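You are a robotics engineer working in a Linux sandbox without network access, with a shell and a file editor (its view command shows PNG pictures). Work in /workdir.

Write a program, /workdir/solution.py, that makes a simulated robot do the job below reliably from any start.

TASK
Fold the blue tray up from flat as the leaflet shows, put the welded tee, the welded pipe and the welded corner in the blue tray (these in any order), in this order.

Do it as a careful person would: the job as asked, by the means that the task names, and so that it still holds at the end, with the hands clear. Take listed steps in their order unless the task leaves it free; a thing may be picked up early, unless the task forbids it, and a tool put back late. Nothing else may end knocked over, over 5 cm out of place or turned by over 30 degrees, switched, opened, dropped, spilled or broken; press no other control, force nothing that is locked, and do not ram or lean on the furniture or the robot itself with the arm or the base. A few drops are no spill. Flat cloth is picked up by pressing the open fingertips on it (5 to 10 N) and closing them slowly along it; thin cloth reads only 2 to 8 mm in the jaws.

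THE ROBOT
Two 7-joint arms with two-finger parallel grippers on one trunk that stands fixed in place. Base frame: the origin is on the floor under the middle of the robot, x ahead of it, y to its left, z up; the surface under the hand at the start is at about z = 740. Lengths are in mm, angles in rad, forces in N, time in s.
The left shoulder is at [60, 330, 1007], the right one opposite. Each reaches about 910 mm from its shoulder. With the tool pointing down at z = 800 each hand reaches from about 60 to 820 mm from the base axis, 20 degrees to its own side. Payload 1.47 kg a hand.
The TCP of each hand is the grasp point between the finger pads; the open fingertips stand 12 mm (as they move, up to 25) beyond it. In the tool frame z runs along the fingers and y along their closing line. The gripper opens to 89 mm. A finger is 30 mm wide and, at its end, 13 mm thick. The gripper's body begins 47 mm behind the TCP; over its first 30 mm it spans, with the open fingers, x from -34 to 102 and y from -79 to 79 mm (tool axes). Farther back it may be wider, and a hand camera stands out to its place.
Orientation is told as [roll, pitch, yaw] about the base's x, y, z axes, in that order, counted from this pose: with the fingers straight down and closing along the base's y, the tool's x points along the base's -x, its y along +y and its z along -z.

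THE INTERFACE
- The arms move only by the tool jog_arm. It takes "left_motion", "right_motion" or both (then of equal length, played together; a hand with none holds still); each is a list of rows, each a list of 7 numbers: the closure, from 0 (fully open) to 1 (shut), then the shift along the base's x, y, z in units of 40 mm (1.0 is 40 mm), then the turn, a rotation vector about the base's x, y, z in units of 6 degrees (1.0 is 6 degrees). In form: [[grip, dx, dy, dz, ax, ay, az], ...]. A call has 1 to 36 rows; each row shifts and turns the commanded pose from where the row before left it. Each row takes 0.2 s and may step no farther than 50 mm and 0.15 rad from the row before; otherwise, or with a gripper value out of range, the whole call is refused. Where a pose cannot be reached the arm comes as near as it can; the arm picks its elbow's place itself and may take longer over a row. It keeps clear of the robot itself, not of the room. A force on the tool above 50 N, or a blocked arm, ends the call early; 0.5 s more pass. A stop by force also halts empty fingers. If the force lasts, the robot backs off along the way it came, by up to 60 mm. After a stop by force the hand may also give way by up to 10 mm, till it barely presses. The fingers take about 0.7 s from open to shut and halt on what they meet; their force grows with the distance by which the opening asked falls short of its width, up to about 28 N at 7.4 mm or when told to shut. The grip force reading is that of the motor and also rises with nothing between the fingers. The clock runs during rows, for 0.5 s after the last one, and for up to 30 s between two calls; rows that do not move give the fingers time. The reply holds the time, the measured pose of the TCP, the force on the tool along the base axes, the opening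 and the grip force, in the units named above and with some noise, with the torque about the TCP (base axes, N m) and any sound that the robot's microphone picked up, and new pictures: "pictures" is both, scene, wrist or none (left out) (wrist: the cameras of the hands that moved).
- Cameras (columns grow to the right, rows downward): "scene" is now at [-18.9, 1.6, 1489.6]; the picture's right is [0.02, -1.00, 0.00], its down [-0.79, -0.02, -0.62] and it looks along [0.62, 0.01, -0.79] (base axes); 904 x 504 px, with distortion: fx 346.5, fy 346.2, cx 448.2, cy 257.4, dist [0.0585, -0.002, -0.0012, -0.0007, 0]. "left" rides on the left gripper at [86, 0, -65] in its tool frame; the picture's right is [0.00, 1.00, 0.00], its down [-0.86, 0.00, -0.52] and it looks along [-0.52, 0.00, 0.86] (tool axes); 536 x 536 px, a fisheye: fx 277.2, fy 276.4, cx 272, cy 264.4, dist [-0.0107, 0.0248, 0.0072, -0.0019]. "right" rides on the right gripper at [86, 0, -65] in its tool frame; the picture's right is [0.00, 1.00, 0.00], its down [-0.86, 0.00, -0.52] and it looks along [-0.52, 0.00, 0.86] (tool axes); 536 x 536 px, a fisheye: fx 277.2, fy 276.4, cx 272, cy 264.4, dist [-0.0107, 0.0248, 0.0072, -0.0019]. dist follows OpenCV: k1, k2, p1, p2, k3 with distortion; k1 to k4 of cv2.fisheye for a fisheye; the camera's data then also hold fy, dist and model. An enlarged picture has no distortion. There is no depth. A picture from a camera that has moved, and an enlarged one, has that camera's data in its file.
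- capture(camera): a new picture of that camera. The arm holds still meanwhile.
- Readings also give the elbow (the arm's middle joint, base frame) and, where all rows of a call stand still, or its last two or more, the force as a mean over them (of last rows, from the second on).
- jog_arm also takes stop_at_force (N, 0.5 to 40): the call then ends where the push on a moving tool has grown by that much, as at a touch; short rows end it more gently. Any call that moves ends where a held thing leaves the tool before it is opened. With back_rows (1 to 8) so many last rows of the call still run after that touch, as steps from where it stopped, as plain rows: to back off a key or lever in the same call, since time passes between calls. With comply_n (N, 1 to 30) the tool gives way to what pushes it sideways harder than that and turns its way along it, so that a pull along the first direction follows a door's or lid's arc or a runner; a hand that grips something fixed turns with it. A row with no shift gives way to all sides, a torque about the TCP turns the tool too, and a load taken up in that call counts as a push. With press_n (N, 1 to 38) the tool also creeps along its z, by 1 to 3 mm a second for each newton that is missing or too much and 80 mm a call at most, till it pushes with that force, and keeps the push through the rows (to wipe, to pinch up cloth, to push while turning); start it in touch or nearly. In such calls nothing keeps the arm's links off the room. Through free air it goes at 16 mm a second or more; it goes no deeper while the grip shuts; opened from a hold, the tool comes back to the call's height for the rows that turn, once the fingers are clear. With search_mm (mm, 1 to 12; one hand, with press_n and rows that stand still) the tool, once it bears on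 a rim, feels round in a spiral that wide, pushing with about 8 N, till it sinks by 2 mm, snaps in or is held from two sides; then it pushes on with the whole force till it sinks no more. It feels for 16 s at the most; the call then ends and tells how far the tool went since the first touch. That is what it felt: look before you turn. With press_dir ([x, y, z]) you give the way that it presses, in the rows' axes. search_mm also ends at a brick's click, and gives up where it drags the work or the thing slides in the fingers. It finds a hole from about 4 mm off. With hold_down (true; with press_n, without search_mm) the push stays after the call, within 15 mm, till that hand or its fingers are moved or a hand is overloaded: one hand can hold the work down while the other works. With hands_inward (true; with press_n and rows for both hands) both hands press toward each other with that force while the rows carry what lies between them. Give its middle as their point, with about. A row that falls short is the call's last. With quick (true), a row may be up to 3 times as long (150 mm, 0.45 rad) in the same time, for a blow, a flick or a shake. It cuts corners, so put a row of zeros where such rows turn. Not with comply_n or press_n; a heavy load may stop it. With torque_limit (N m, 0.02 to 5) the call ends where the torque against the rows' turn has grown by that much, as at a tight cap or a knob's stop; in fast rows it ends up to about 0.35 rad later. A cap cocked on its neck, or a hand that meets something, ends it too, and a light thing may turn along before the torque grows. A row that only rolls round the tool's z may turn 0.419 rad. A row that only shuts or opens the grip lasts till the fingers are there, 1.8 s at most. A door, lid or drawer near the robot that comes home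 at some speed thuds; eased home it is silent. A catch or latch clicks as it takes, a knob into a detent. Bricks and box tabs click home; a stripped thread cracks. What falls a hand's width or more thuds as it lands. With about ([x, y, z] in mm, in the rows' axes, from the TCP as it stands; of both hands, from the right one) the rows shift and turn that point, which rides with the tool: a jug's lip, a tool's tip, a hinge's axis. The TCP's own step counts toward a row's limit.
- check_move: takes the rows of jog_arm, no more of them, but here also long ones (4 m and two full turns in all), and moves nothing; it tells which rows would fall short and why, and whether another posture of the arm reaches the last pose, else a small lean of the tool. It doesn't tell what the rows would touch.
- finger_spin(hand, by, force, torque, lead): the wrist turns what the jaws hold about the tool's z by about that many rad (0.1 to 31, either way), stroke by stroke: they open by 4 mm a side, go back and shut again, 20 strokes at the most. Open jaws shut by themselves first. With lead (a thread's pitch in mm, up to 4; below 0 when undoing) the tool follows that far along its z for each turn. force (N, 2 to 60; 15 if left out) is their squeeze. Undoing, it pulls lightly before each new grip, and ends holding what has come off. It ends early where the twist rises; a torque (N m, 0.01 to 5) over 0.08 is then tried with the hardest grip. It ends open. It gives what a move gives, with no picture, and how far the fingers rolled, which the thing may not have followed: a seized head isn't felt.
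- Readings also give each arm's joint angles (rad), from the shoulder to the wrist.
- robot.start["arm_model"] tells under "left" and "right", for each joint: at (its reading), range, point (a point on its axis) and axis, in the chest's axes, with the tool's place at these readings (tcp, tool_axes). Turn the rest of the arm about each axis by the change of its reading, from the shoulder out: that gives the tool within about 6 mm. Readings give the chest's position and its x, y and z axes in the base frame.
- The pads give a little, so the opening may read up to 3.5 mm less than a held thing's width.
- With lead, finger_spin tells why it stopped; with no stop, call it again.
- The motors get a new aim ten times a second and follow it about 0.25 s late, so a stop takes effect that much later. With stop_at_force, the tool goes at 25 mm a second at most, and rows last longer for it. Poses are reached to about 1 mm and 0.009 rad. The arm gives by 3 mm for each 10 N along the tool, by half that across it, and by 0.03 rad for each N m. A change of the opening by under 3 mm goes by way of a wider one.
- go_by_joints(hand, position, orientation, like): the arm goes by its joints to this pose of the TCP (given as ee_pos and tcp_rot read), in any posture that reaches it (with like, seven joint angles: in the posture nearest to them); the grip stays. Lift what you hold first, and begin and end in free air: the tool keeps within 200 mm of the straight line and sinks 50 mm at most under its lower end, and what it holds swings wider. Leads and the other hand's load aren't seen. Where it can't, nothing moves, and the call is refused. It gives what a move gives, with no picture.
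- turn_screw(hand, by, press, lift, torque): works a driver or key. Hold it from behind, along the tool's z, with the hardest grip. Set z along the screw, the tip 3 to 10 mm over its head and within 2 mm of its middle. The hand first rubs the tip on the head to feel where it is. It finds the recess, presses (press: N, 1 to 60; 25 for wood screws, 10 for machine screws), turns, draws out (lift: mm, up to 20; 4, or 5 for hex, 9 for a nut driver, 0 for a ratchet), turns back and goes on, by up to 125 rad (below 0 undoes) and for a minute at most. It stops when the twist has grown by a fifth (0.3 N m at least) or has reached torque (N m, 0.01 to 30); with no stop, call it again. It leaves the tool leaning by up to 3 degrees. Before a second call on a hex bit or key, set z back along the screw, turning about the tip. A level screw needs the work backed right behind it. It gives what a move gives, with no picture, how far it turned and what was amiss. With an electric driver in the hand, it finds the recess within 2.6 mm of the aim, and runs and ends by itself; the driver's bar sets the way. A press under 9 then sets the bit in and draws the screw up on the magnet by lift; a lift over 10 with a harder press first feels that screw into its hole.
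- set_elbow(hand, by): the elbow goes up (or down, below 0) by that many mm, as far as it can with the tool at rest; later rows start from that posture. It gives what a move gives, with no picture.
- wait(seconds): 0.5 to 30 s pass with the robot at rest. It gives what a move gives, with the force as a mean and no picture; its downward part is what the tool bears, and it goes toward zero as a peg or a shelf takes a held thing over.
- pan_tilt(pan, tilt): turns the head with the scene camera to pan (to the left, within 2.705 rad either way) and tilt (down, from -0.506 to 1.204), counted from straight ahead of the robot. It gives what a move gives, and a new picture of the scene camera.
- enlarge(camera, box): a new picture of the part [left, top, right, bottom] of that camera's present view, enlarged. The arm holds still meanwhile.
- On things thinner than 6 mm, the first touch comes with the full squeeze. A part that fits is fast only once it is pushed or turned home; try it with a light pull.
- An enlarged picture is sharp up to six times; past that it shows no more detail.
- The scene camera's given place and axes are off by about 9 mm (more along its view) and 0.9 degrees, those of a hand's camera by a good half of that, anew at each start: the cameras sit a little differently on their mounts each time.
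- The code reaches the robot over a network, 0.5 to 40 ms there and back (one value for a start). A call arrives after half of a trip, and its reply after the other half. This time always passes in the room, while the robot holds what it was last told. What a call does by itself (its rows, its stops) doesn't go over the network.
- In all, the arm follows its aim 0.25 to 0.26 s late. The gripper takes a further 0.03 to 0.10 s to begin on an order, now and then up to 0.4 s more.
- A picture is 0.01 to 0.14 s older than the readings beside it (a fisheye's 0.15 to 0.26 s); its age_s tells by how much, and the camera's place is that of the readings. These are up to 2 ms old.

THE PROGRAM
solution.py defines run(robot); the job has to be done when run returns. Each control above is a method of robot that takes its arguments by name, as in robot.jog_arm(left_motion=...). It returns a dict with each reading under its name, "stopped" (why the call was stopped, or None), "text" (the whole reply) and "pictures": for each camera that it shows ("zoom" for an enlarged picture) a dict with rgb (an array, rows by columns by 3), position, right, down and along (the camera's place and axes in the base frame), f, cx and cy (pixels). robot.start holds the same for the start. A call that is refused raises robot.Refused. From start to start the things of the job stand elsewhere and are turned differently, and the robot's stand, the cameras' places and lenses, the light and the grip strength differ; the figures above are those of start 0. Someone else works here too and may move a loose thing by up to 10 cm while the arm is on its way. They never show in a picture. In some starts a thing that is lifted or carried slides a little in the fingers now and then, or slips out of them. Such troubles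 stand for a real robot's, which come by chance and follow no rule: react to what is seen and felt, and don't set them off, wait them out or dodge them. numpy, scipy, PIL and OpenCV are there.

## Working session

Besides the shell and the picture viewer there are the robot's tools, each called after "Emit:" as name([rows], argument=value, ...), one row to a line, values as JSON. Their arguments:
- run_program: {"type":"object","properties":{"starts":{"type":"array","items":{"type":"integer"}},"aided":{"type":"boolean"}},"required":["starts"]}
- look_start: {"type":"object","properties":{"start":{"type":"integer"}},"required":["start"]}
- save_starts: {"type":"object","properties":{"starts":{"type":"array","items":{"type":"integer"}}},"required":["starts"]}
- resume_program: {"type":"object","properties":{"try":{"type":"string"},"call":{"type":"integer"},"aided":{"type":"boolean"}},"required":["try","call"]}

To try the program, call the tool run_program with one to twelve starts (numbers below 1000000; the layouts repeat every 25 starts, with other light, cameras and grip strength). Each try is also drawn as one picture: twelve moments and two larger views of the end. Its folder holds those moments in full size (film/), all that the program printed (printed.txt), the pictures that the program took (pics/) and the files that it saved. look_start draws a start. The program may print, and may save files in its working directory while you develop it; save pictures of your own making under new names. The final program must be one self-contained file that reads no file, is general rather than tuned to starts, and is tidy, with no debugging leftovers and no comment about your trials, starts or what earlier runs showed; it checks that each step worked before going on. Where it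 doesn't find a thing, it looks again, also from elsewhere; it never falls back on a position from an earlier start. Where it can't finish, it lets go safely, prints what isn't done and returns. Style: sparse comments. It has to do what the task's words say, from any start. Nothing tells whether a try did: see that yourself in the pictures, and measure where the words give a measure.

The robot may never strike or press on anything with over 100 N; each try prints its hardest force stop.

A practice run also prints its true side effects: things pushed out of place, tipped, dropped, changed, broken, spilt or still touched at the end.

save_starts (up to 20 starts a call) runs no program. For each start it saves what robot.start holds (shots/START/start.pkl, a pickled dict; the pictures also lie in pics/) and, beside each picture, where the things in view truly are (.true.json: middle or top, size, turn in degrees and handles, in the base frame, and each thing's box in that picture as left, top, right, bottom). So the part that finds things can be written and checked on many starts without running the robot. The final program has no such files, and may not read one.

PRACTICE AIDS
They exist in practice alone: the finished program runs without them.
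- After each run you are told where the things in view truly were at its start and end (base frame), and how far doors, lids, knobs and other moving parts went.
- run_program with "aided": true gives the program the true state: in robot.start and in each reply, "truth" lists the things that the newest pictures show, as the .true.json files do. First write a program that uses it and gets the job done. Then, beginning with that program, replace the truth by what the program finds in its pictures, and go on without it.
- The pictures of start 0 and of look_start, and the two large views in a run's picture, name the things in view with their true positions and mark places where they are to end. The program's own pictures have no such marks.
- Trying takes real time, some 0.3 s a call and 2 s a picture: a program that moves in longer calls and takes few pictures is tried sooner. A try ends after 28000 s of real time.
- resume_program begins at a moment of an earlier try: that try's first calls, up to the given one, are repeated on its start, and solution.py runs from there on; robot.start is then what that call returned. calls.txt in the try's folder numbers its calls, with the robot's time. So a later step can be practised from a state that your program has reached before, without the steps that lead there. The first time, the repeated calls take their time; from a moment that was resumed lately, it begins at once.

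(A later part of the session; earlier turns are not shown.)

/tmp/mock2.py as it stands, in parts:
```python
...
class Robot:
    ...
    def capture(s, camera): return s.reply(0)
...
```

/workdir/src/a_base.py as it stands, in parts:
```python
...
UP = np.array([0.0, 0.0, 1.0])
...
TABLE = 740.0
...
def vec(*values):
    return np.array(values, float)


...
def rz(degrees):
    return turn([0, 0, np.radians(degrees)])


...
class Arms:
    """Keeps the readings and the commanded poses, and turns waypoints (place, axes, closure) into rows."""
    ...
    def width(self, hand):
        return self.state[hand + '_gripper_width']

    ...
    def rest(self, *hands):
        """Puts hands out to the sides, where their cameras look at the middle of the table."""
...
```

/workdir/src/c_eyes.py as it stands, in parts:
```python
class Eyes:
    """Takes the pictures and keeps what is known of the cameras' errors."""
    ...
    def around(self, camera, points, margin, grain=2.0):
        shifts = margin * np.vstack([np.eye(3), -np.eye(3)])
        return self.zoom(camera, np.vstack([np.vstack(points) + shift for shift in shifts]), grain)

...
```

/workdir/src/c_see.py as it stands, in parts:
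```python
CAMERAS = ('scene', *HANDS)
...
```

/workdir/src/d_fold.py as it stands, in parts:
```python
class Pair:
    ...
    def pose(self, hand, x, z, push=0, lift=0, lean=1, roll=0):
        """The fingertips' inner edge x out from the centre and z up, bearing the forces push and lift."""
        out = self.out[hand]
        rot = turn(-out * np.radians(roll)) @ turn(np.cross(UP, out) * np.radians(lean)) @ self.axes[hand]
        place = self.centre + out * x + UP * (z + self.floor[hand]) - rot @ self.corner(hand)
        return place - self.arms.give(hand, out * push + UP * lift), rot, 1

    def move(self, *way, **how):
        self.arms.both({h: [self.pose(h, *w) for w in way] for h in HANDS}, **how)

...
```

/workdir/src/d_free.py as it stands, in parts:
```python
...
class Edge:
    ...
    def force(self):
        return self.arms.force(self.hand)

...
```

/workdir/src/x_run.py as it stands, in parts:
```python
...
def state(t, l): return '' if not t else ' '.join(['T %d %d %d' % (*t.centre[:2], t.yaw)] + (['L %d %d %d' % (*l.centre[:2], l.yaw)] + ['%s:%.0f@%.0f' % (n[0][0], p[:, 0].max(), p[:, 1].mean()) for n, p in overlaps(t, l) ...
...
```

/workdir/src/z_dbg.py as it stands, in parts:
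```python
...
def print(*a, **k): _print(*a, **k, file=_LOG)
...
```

```bash
cd /workdir; cat src/a_base.py
```

```text
"""Folds the blue tray from its flat blank and puts the three welded parts in it."""
import copy
import re
from collections import Counter
from contextlib import suppress
from functools import partial
from itertools import product

import cv2
import numpy as np
from scipy.ndimage import map_coordinates
from scipy.optimize import least_squares
from scipy.spatial.transform import Rotation

HANDS = ('left', 'right')
OTHER = {'left': 'right', 'right': 'left'}
SIDE = {'left': 1, 'right': -1}
DOWN = np.diag([-1.0, 1.0, -1.0])
UP = np.array([0.0, 0.0, 1.0])
STILL = [(None, None, None)]
OPENING = 89.0
TABLE = 740.0
REST = {hand: np.array([440.0, 460.0 * side, 1000.0]) for hand, side in SIDE.items()}
POSTURE = [-1.6, 0.6, 1.6, 2.1, -0.5, 1.2, -2.4]
HAND_BODY = [[(-8, 8), (-81, 81), (-100, -36)], [(-38, 38), (-50, 50), (-260, -47)], [(68, 104), (-16, 16), (-104, -60)],
             [(25, 70), (-6, 6), (-130, -90)], [(-67, -30), (-22, 22), (-145, -95)]]
JOINT_GIVE = np.array([0.5, 0.74, 1.66, 2.08, 5.5, 1.77, 0.0]) * 1e-6


class Trouble(Exception):
    """A step went wrong; the hands have to be freed before anything else is tried."""


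class GiveUp(Exception):
    """The job cannot be finished."""


def vec(*values):
    return np.array(values, float)


def sin(degrees):
    return np.sin(np.radians(degrees))


def cos(degrees):
    return np.cos(np.radians(degrees))


def turn(rotvec):
    return Rotation.from_rotvec(rotvec).as_matrix()


def rx(degrees):
    return turn([np.radians(degrees), 0, 0])


def ry(degrees):
    return turn([0, np.radians(degrees), 0])


def rz(degrees):
    return turn([0, 0, np.radians(degrees)])


def wrap(degrees, period=360):
    return (degrees + period / 2) % period - period / 2


def norm(v):
    return np.linalg.norm(v, axis=-1)


def closure(width):
    return float(np.clip(1 - width / OPENING, 0, 1))


def finger_length(grip):
    """How far the fingertips stand beyond the TCP."""
    return np.interp(grip, [0, 0.125, 0.25, 0.375, 0.5, 0.75, 1], [12.4, 16.3, 19.5, 22, 23.9, 25.3, 24.5])


def tip_at(point, rot, grip, finger=0):
    """The waypoint that puts one finger's inner tip edge (0: the middle between both) at a point."""
    return point - rot @ vec(0, finger * OPENING / 2 * (1 - grip), finger_length(grip)), rot, grip


def shoulder(hand):
    return vec(60, 330 * SIDE[hand], TABLE)


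def nearer_hand(place):
    return 'left' if place[1] > 0 else 'right'


def heading(way):
    return np.degrees(np.arctan2(way[1], way[0]))


def wrist_yaw(hand, place, line):
    """The yaw, within the wrist's range at that place, that makes the fingers close along a heading."""
    return wrap(line + 90 - (middle := heading(place - shoulder(hand)) + 100 * SIDE[hand]), 180) + middle


def clearance(pose, points):
    """How far a hand in that pose stays from the points, and all but its fingers from the table."""
    place, rot, grip = pose
    half = OPENING / 2 * (1 - grip)
    boxes = np.array([[(-15, 15), (-half - 13, half + 13), (-5, finger_length(grip))],
                      [(-12, 12), (-half - 30, half + 30), (-47, -5)], *HAND_BODY])
    local = ((points - place) @ rot)[:, None]
    gap = norm(np.maximum(np.maximum(boxes[..., 0] - local, local - boxes[..., 1]), 0)).min(initial=99)
    return min(gap, place[2] - TABLE + (boxes[2:] * rot[2][:, None]).min(axis=2).sum(axis=1).min())


class Arms:
    """Keeps the readings and the commanded poses, and turns waypoints (place, axes, closure) into rows."""

    def __init__(self, robot):
        self.robot = robot
        self.state = dict(robot.start)
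        self.aim = {h: self.pose(h) for h in HANDS}
        self.grip = {h: closure(self.width(h)) for h in HANDS}
        self.clicks = 0

    def call(self, control, **args):
        try:
            reply = getattr(self.robot, control)(**args)
        except self.robot.Refused as refusal:
            self.aim.update({h: self.pose(h) for h in HANDS})
            raise Trouble(f'{control} was refused: {refusal}') from refusal
        self.state.update(reply)
        self.clicks += sum(line.count('click') for line in reply['text'].split('\n') if line.startswith('heard'))
        return reply

    def pose(self, hand):
        rot = Rotation.from_euler('xyz', self.state[hand + '_tcp_rot']).as_matrix() @ DOWN
        return vec(*self.state[hand + '_ee_pos']), rot

    def force(self, hand):
        return vec(*self.state[hand + '_contact_force'])

    def width(self, hand):
        return self.state[hand + '_gripper_width']

    def joints(self, hand):
        """Point and axis of every joint, from the shoulder out, and the fingertip, in the chest's axes."""
        model = self.state['arm_model'][hand]
        rot, shift, joints = np.eye(3), np.zeros(3), []
        for point, axis, at, now in zip(model['point'], model['axis'], model['at'], self.state[hand + '_joint angles']):
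            point, axis = rot @ point + shift, rot @ axis
            joints.append((point, axis))
            step = turn(axis * (now - at))
            rot, shift = step @ rot, step @ (shift - point) + point
        along = rot @ model['tool_axes'][2]
        return joints, rot @ model['tcp'] + shift + 24 * along, along

    def give(self, hand, force):
        """How far the fingertip yields to a force on it."""
        joints, tip, along = self.joints(hand)
        jacobian = np.array([np.cross(axis, tip - point) for point, axis in joints]).T
        return (jacobian * JOINT_GIVE @ jacobian.T + 0.16 * np.outer(along, along) + 0.04 * np.eye(3)) @ force

    def rows(self, hand, way, step, swing):
        (place, rot), grip = self.aim[hand], self.grip[hand]
        rows = []
        for to_place, to_rot, to_grip in way:
            to_place = place if to_place is None else to_place
            to_rot = rot if to_rot is None else to_rot
            grip = grip if to_grip is None else to_grip
            shift, angle = to_place - place, Rotation.from_matrix(to_rot @ rot.T).as_rotvec()
            count = int(max(1, np.ceil(max(norm(shift) / step, norm(angle) / swing))))
            rows += [[float(v) for v in (grip, *shift / count / 40, *np.degrees(angle) / count / 6)]] * count
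            place, rot = to_place, to_rot
        return rows, (place, rot), grip

    def both(self, ways, step=40, swing=0.14, carrying=False):
        """Plays the hands' waypoints together. False if a carried thing left the fingers."""
        plans = {h: self.rows(h, way, step, swing) for h, way in ways.items()}
        count = max(len(rows) for rows, _, _ in plans.values())
        for hand, (rows, self.aim[hand], self.grip[hand]) in plans.items():
            rows += [[self.grip[hand], 0, 0, 0, 0, 0, 0]] * (count - len(rows))
        for first in range(0, count, 36):
            reply = self.call('jog_arm', **{h + '_motion': plan[0][first:first + 36] for h, plan in plans.items()})
            short = [float(mm) + 60 * float(rad) for mm, rad in re.findall(r'short by ([\d.]+) mm and ([\d.]+) rad', reply['text'])]
            stopped = reply['stopped'] or ('out of reach' if max(short, default=0) > 6 else None)
            if not stopped:
                continue
            self.aim.update({h: self.pose(h) for h in plans})
            if 'left the tool' not in stopped:
                raise Trouble(stopped)
            if carrying:
                return False
            return self.both({h: [(*plan[1], plan[2])] for h, plan in plans.items()}, step, swing)
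        return True

    def move(self, hand, *way, **how):
        return self.both({hand: way}, **how)

    def feel(self, hand, place, force):
        """Goes toward a place till something is touched. Returns how far short of it the hand stopped."""
        rows, self.aim[hand], _ = self.rows(hand, [(place, None, None)], 5, 1)
        reply = self.call('jog_arm', stop_at_force=force, **{hand + '_motion': rows})
        if reply['stopped']:
            self.aim[hand] = self.pose(hand)
        return norm(self.aim[hand][0] - place)

    def reaches(self, hand, *way):
        rows = self.rows(hand, way, 150, 0.5)[0]
        return 'every row is in reach' in self.robot.check_move(**{hand + '_motion': rows})['text']

    def settle(self, *hands):
        """In free air: takes the poses that the hands really have as the commanded ones."""
        self.both({h: STILL * 2 for h in hands})
        self.aim.update({h: self.pose(h) for h in hands})

    def unwind(self, hand, place, rot):
        """Goes to a pose in free air by the joints, into the arm's usual posture."""
        angles = Rotation.from_matrix(rot @ DOWN).as_euler('xyz')
        self.call('go_by_joints', hand=hand, position=place.tolist(), orientation=angles.tolist(), like=POSTURE)
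        self.settle(hand)

    def rest(self, *hands):
        """Puts hands out to the sides, where their cameras look at the middle of the table."""
        for again in range(4):
            for hand in hands:
                side, here = SIDE[hand], self.pose(hand)[0]
                if norm(here - REST[hand]) < 5:
                    continue
                with suppress(Trouble):
                    if here[2] < 1000 or again:
                        upright = rz(60 * again * side) @ DOWN if again else None
                        self.move(hand, (vec(*here[:2], max(here[2], 900)), None, None), (vec(480, 300 * side, 980), upright, 0))
                with suppress(Trouble):
                    self.unwind(hand, REST[hand], rx(-40 * side) @ rz(15 * side) @ DOWN)
        if any(norm(self.pose(hand)[0] - REST[hand]) > 30 for hand in hands):
            raise GiveUp('an arm finds no way back')

    def withdraw(self):
        """Opens the fingers a little and takes both hands straight up, whatever they were doing."""
        for hand in HANDS:
            for _ in range(4):
                place, rot = self.aim[hand] = self.pose(hand)
                if place[2] > TABLE + 125:
                    break
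                with suppress(Trouble):
                    self.move(hand, (None, None, closure(self.width(hand) + 14)), *STILL * 2)
                    self.move(hand, (vec(*place[:2], TABLE + 140), None, None), step=15)
```

```bash
cd /workdir/src; cat > x_hook.py <<'EOF'
from PIL import Image as _I
def run(robot):
    arms = Arms(robot); eyes = Eyes(arms)
    def shot(tag):
        p = arms.pose('left')[0]
        out = []
        for cam in ('scene', 'right', 'left'):
            v = eyes.around(cam, [p], 90, 1) if cam != 'left' else None
        print(tag, arms.pose('left')[0] - UP * TABLE, arms.force('left'), arms.width('left'))
    arms.move('right', (arms.pose('right')[0] + (-10, -40, 40), None, None), (vec(560, -200, 850), None, None))
    arms.rest('right')
    shot('start')
    robot.capture(camera='left')
    p0 = arms.pose('left')[0]; ahead = rz(17) @ vec(1, 0, 0)
    for d in (12, 25):
        arms.move('left', (p0 - ahead * d, None, None)); shot('back %d' % d)
    for z in (20, 60, 140):
        arms.move('left', (p0 - ahead * 25 + UP * z, None, None)); shot('up %d' % z)
    robot.capture(camera='left'); robot.capture(camera='scene')
EOF
./mk.sh a_base.py b_tray.py c_see.py c_eyes.py d_fold.py d_free.py e_parts.py f_job.py z_dbg.py x_hook.py; sed -n 1,41p c_eyes.py; cat mk.sh
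```

```text
class Eyes:
    """Takes the pictures and keeps what is known of the cameras' errors."""

    def __init__(self, arms):
        self.arms = arms
        self.errors = {camera: np.zeros(6) for camera in CAMERAS}
        self.lenses = dict(arms.state['pictures'])
        self.mounts = {}
        for hand in HANDS:
            (place, rot), lens = arms.pose(hand), self.lenses[hand]
            self.mounts[hand] = (lens['position'] - place) @ rot, camera_axes(lens) @ rot

    def turn_head(self, pan, tilt):
        self.lenses.update(self.arms.call('pan_tilt', pan=pan, tilt=tilt)['pictures'])

    def zoom(self, camera, points, grain=2.0):
        """An enlarged view of the part of a camera's picture that holds these points."""
        lens = self.lenses[camera]
        place, axes = lens['position'], camera_axes(lens)
        if camera in HANDS:
            (origin, rot), (offset, axes) = self.arms.pose(camera), self.mounts[camera]
            place, axes = origin + rot @ offset, axes @ rot.T
        local = (points - place) @ axes.T
        off_axis = norm(local[:, :2]) + 1e-6
        angle = np.minimum(np.arctan2(off_axis, local[:, 2]), 1.4)
        radius = lens['f'] * (angle if camera in HANDS else np.tan(angle))
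        pixels = local[:, :2] * (radius / off_axis)[:, None] + (lens['cx'], lens['cy'])
        size = vec(*lens['rgb'].shape[1::-1])
        box = *np.clip(pixels.min(axis=0), 0, size - 40), *np.clip(pixels.max(axis=0), 40, size)
        picture = self.arms.call('enlarge', camera=camera, box=[int(v) for v in box])['pictures']['zoom']
        return View(camera, picture, self.errors[camera], points.mean(axis=0), grain)

    def around(self, camera, points, margin, grain=2.0):
        shifts = margin * np.vstack([np.eye(3), -np.eye(3)])
        return self.zoom(camera, np.vstack([np.vstack(points) + shift for shift in shifts]), grain)

    def wide(self, camera='scene'):
        return self.zoom(camera, np.array([(x, y, TABLE) for x in (310, 950) for y in (-620, 620)]))

#!/bin/bash
cd /workdir/src; cat "$@" > /workdir/solution.py; python3 -m py_compile /workdir/solution.py
```

```bash
cd /workdir/src; cat > x_hook.py <<'EOF'
from PIL import Image as _I
def run(robot):
    arms = Arms(robot)
    pics = {c: robot.capture(camera=c)['pictures'][c] for c in CAMERAS}
    arms.state['pictures'] = pics
    eyes = Eyes(arms)
    def shot(tag):
        p = arms.pose('left')[0]
        eyes.around('right', [p], 70, 1); eyes.around('scene', [p], 130, 1)
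        print(tag, arms.pose('left')[0] - UP * TABLE, arms.force('left'), arms.width('left'))
    arms.move('right', (arms.pose('right')[0] + (-10, -40, 40), None, None), (vec(500, -200, 860), None, None))
    arms.rest('right')
    shot('start')
    p0 = arms.pose('left')[0]; ahead = rz(17) @ vec(1, 0, 0)
    for d in (25,):
        arms.move('left', (p0 - ahead * d, None, None)); shot('back %d' % d)
    for z in (30, 140):
        arms.move('left', (p0 - ahead * 25 + UP * z, None, None)); shot('up %d' % z)
    robot.capture(camera='left')
EOF
./mk.sh a_base.py b_tray.py c_see.py c_eyes.py d_fold.py d_free.py e_parts.py f_job.py z_dbg.py x_hook.py
```

```text
(no output)
```

Emit:
resume_program(try="099_start92", call=158, aided=true)

```text
start 92: the program ran to its end; ended at 262 s after 19 calls; force stops 1, the hardest at 50 N; side effects: ws tee does not stay where it was left; picture: runs/100_start92/film.png
truly, at the start (base frame, mm): blue tray middle [648.0, -38.0, 742.0], turned 92.0 degrees; welded tee middle [398.0, 223.0, 758.0], turned -177.0 degrees; blue tray inside top [644.0, -38.0, 744.0], turned 92.0 degrees; welded pipe middle [533.0, -443.0, 760.0], turned -131.0 degrees; welded corner middle [479.0, -256.0, 758.0], turned -11.0 degrees; blue tray right back ear middle [546.0, 93.0, 744.0], turned to -0.0 degrees (shut 90.0, open 0.0); blue tray back wall middle [550.0, -42.0, 743.0], turned to 1.2 degrees (shut 90.0, open 0.0); blue tray right outer wall middle [643.0, 102.0, 743.0], turned to -0.4 degrees (shut 90.0, open 0.0); blue tray right wall top middle [641.0, 136.0, 743.0], turned to -0.4 degrees (shut 90.0, open 0.0); blue tray right inner wall middle [640.0, 171.0, 743.0], turned to -0.6 degrees (shut 90.0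, open 0.0); blue tray left back ear middle [556.0, -177.0, 742.0], turned to 0.4 degrees (shut 90.0, open 0.0); blue tray right front ear middle [739.0, 100.0, 744.0], turned to -0.2 degrees (shut 90.0, open 0.0); blue tray left inner wall middle [655.0, -247.0, 742.0], turned to -0.0 degrees (shut 90.0, open 0.0); blue tray left wall top middle [654.0, -213.0, 742.0], turned to -0.0 degrees (shut 90.0, open 0.0); blue tray front wall middle [746.0, -35.0, 743.0], turned to 0.3 degrees (shut 90.0, open 0.0); leaflet middle [835.0, 38.0, 873.0], turned -77.0 degrees
truly, at the end (base frame, mm): blue tray middle [590.0, 75.0, 743.0], turned 119.0 degrees; welded tee middle [398.0, 223.0, 758.0], turned -177.0 degrees; blue tray inside top [586.0, 73.0, 744.0], turned 119.0 degrees; welded pipe middle [533.0, -443.0, 760.0], turned -131.0 degrees; welded corner middle [479.0, -256.0, 758.0], turned -11.0 degrees; leaflet middle [760.0, 243.0, 874.0], turned -52.0 degrees; blue tray front wall middle [676.0, 122.0, 745.0], turned to 2.6 degrees (shut 90.0, open 0.0); blue tray left front ear middle [739.0, 2.0, 744.0], turned to 0.6 degrees (shut 90.0, open 0.0); blue tray left outer wall middle [657.0, -48.0, 743.0], turned to 1.3 degrees (shut 90.0, open 0.0); blue tray left wall top middle [673.0, -79.0, 743.0], turned to -0.0 degrees (shut 90.0, open 0.0); blue tray right front ear middle [610.0, 239.0, 745.0], turned to 0.3 degrees (shut 90.0, open 0.0); blue tray left inner wall middle [690.0, -109.0, 744.0], turned to 0.0 degrees (shut 90.0, open 0.0); blue tray right outer wall middle [523.0, 198.0, 743.0], turned to -0.7 degrees (shut 90.0, open 0.0); blue tray back wall middle [504.0, 28.0, 743.0], turned to 0.0 degrees (shut 90.0, open 0.0); blue tray left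 back ear middle [569.0, -90.0, 742.0], turned to 0.7 degrees (shut 90.0, open 0.0); blue tray right wall top middle [506.0, 228.0, 743.0], turned to -0.3 degrees (shut 90.0, open 0.0)
truly, parts that move: blue tray right back ear turns from 90 (shut) to 0 (open) degrees: -0 at the start, -0.3 to 0.6 on the way, -0.1 at the end; blue tray back wall turns from 90 (shut) to 0 (open) degrees: 1.2 at the start, -0.1 to 1.3 on the way, 0 at the end; blue tray right outer wall turns from 90 (shut) to 0 (open) degrees: -0.4 at the start, -0.9 to 0.4 on the way, -0.7 at the end; blue tray right wall top turns from 90 (shut) to 0 (open) degrees: -0.4 at the start, -0.5 to 0.1 on the way, -0.3 at the end; blue tray right inner wall turns from 90 (shut) to 0 (open) degrees: -0.6 at the start, -0.6 to 0.3 on the way, 0.3 at the end; blue tray left back ear turns from 90 (shut) to 0 (open) degrees: 0.4 at the start, 0.3 to 1.4 on the way, 0.7 at the end; blue tray right front ear turns from 90 (shut) to 0 (open) degrees: -0.2 at the start, -0.4 to 0.3 on the way, 0.3 at the end; blue tray left inner wall turns from 90 (shut) to 0 (open) degrees: -0 at the start, -0.1 to 0.3 on the way, 0 at the end
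```

```bash
cd /workdir; cat runs/100_start92/log.txt; ls runs/100_start92/pics | grep png; python3 -c "
from PIL import Image; import glob
fs=sorted(glob.glob('runs/100_start92/pics/*zoom*.png'))
W=Image.new('RGB',(1600,800))
for i,f in enumerate(fs[:8]):
    W.paste(Image.open(f).resize((400,400),Image.LANCZOS),((i//2)*400,(i%2)*400))
W.save('/tmp/f.png')"
```

```text
start [753.   98.3  42.4] [-0.6 -0.7  0.6] 89.0
back 25 [728.9  91.3  42.8] [-0.3  0.   0.5] 89.0
up 30 [727.8  91.9  71.5] [ 0.   0.4 -1. ] 89.0
up 140 [729.6  92.  184.8] [-0.8  0.7  0. ] 89.0
189_scene.png
190_left.png
191_right.png
196_zoom.png
197_zoom.png
199_zoom.png
200_zoom.png
202_zoom.png
203_zoom.png
205_zoom.png
206_zoom.png
207_left.png
```

View /tmp/f.png

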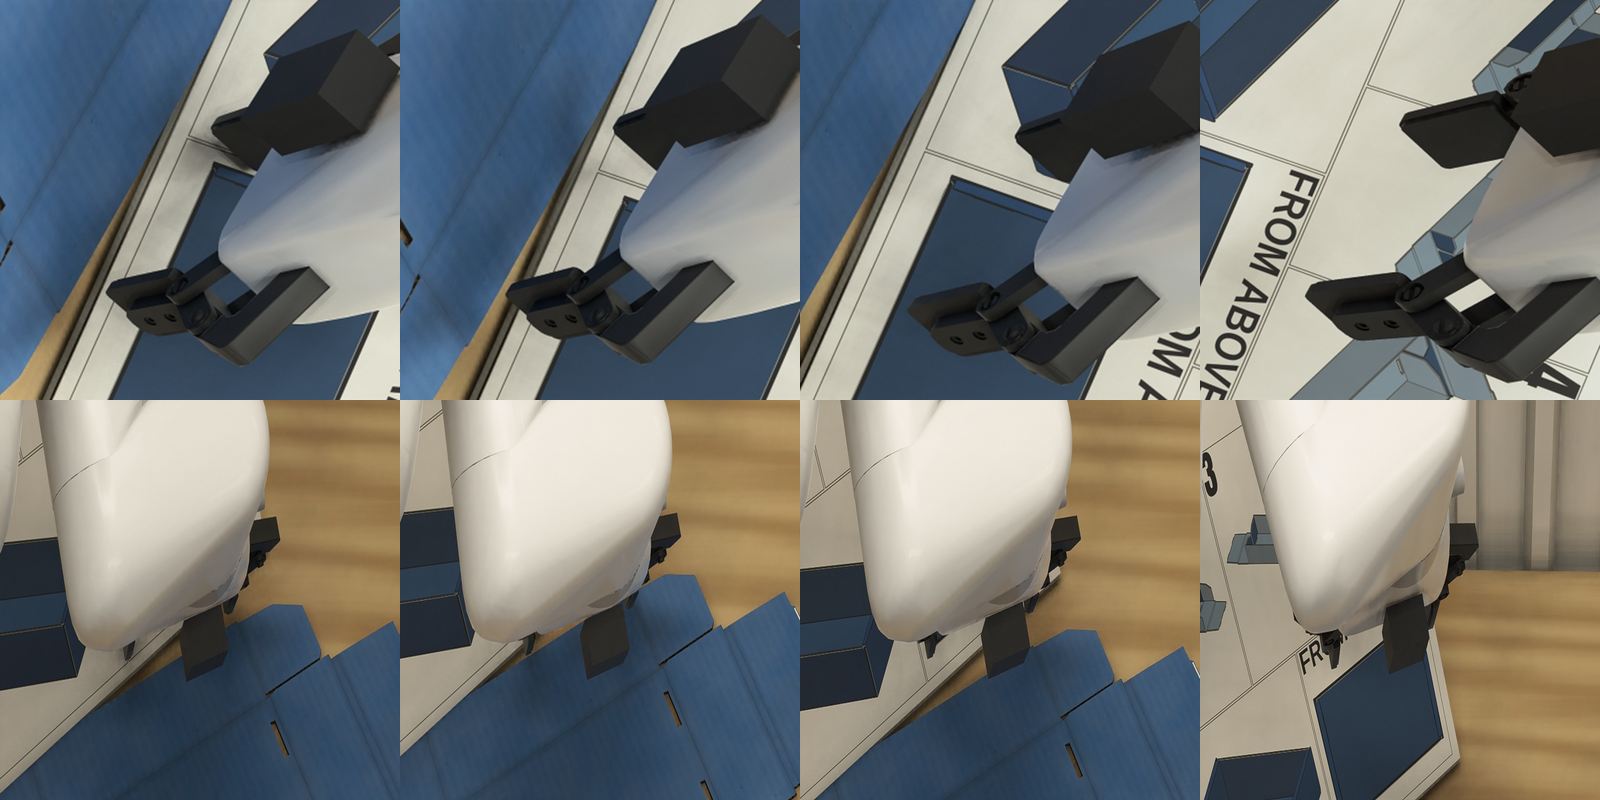

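```bash
cd /workdir; for d in runs/09[1-7]_*; do s=${d##*start}; l=$((s%25)); case $l in 3|8|9|18|21) echo "## $d layout $l"; grep -E "t=[0-9]+" $d/log.txt | cut -c1-170 | awk '{a[NR]=$0} END{for(i=1;i<=NR;i++) if(i==1||i==NR||i==int(NR/2)||i==int(3*NR/4)) print a[i]}';; esac; done | tail -75
```

```text
## runs/091_start8 layout 8
== 10 t=13 T 584 73 61 ear=-26 L 755 -21 5 e:34@109 o:19@65 s:23@52 i:70@-4 | true T 567 89 62
338 t=669 s1.0 H [-19  52 -27] [ 3  0 13] dy-8 F [-47 -33  15] [0 0 0] e14 r-1 T 666 77 72 L 831 33 11 w:1@136 e:46@88 o:29@38 s:34@19 i:84@-27 end slack 40 run 39/80 edg
== 518 t=1033 T 573 52 73 ear=-17 L 764 18 20 e:31@86 o:11@47 s:15@37 i:60@-2 | true T 574 63 75
== 702 t=1358 T 584 39 64 ear=-18 L 770 -25 10 e:27@88 o:8@50 s:12@42 i:58@2 | true T 589 53 65
## runs/091_start9 layout 9
== 11 t=15 T 562 163 -44 ear=-17 L 750 97 5 e:16@94 i:38@192 | true T 564 167 -44
== 274 t=422 T 576 139 -36 ear=-28 L 750 95 4 e:20@92 i:33@194 | true T 580 142 -36
== 443 t=686 T 575 121 -39 ear=-25 L 749 67 3 e:20@93 i:34@194 | true T 578 123 -39
610 t=981 s1.0 H [-7 12 -3] [34 19 27] dy18 F [ -7 133  17] [-25 -12  15] e-14 r-4 T 577 124 -40 end slack 1 run 31/80 edge 134
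## runs/092_start21 layout 21
== 10 t=9 T 595 106 -69 ear=-39 strip=13 inner=54 L 740 -20 -1 e:36@85 o:37@164 s:42@170 i:65@174 | true T 600 113 -70
47 t=89 s1.0 H [-6  2  0] [25  2 23] dy2 F [ 79 144 149] [-11  -1   9] e24 r-1 T 579 108 -72 strip=64 L 742 -23 2 e:33@86 o:26@163 s:27@174 i:53@170 P [476  94 740] (2, [
STOP 72 t=140 s1.0 H [ -5  56 -10] [ 0  0 11] dy-2 F [ 69 152 145] [ 1  0 -1] e0 r-1 T 584 121 -76 strip=33 L 772 -32 8 e:12@106 o:13@169 s:18@172 i:64@174 P [428  99 730
== 97 t=168 T 584 121 -76 ear=-9 outer=-9 strip=10 inner=53 L 769 -38 9 e:16@109 o:19@171 s:26@173 i:60@175 | true T 591 119 -77 strip=32
## runs/092_start3 layout 3
== 11 t=15 T 521 -136 -93 outer=7 inner=-24 L 701 -152 -4 i:53@3 | true T 519 -134 86
60 t=192 s1.0 H [-4  2  1] [28  3 23] dy-2 F [ 79  -1 153] [-20  -1  20] e1 r2 T 505 -135 87 strip=7 L 693 -149 -3 i:48@4 P [ 409 -105  741] (5, [740.0, 1022.0]) 
73 t=290 s1.0 H [-4  2  0] [27  2 23] dy-2 F [ 80  -1 155] [-24  -1  27] e0 r2 T 501 -136 87 L 692 -149 -3 i:45@3 P [ 406 -106  740] (7, [740.0, 1026.0]) 
== 102 t=352 T 500 -138 -93 outer=9 inner=-25 L 683 -151 -3 i:51@3 | true T 499 -136 87 strip=11
## runs/092_start9 layout 9
== 11 t=15 T 562 163 -44 ear=-17 L 750 97 5 e:16@94 i:38@192 | true T 564 167 -44
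64 t=160 s1.0 H [-7  4 -2] [26  7 23] dy4 F [ 80 149 151] [-20  -5  18] e-17 r-4 T 547 155 -44 ear=-6 L 737 88 4 e:13@98 i:33@194 P [474  42 738] (4, [740.0, 1019.0]) 
81 t=227 s1.0 H [-7  9 -3] [25  6 25] dy13 F [ 80 149 151] [-22  -6  18] e-23 r-4 T 545 154 -45 ear=-7 L 734 86 3 e:13@96 i:32@193 P [467  40 737] (5, [740.0, 1021.0]) 
== 111 t=282 T 543 155 -49 ear=-12 L 732 78 3 e:16@90 i:44@187 | true T 544 158 -50
## runs/093_start21 layout 21
== 10 t=9 T 595 106 -69 ear=-38 strip=13 inner=54 L 740 -20 -1 e:36@85 o:37@164 s:42@170 i:65@174 | true T 600 113 -70
stopped in row 1 (right hand): the arm was blocked; the commanded pose is now the measured one 209 t=308 s0.3 H [10 -1 -2] [ 0 -1  4] dy-2 F [ -4 119  16] [-1  1  2] e32 
301 t=439 s0.6 H [12  0 -4] [14  6 24] dy-3 F [ -3 117  16] [-13   1   8] e16 T 602 105 -69 strip=54 
== 437 t=621 T 600 99 -70 ear=-34 strip=11 inner=46 L 741 -35 -3 e:38@91 o:36@166 s:41@180 i:68@177 | true T 604 105 -71 strip=52
## runs/093_start8 layout 8
== 10 t=12 T 582 72 61 ear=-26 L 751 -21 5 w:1@159 e:36@110 o:22@64 s:25@50 i:73@-4 | true T 564 88 62
STOP 116 t=206 s0.5 H [ 6 -6 -2] [1 0 8] dy2 F [ -1 119  14] [-1  0  1] e10 T 598 85 58 
162 t=266 s1.0 H [ 68  38 -35] [13  0 24] dy2 F [-11  70  14] [-9 -1  4] e26 T 587 125 65 L 751 49 5 e:43@99 o:26@51 s:30@34 i:80@-15 end slack 23 run 85/80 edge 43
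== 233 t=416 T 723 47 58 ear=-25 inner=-26 L 881 -39 1 w:4@142 e:40@101 o:26@47 s:30@30 i:73@-19 | true T 733 63 59
## runs/094_start59 layout 9
== 10 t=12 n 28 T 559 171 -44 L 748 106 5 e:18@97 i:39@192 | true T 564 167 -44
== 469 t=1264 n 19 T 517 229 -71 L 750 114 5 i:24@170 | true T 518 224 -71
== 1143 t=2189 n 21 T 553 216 -76 L 788 79 11 i:38@170 | true T 553 215 -76
== 1583 t=2878 n 23 T 542 288 -87 L 750 107 5 i:50@170 | true T 542 289 -87
## runs/094_start68 layout 18
== 11 t=14 n 45 T 546 53 -59 L 719 -117 7 e:48@162 o:35@201 s:40@207 i:48@208 | true T 551 49 -59
   203 t=298 H [-40  95   0] [16 -5 24] dy13 F [-12 150  13] [-18   1  11] T 582 66 -69 L 743 -133 7 e:53@159 o:48@199 s:54@204 i:87@206 end
   319 t=470 H [-39  87   0] [18 -3 32] dy10 F [-13 147  13] [-15   5   9] T 602 75 -73 L 758 -136 8 e:57@158 o:55@199 s:62@203 i:119@206 
== 404 t=655 n None T 625 -245 67 | true T 621 -252 69
## runs/097_start68 layout 18
== 11 t=14 T 546 53 -59 L 719 -116 6 e:46@162 o:33@201 s:38@207 i:46@208 | true T 551 49 -59
STOP stopped in row 1 (right hand): the arm was blocked; the commanded pose is now the measured one    291 t=680 P [ 25 -63   3] [-2 -2 12] F [ 20 154  16] [-3 -1  1] T 5
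STOP STOP STOP STOP STOP STOP STOP STOP STOP STOP STOP STOP    397 t=871 P [ 40 205   3] [ 0 -2  2] F [17 73 13] [ 0 -1  0] T 682 -108 83 
== 518 t=1064 T 711 -503 -13 | true T 715 -506 -13
```

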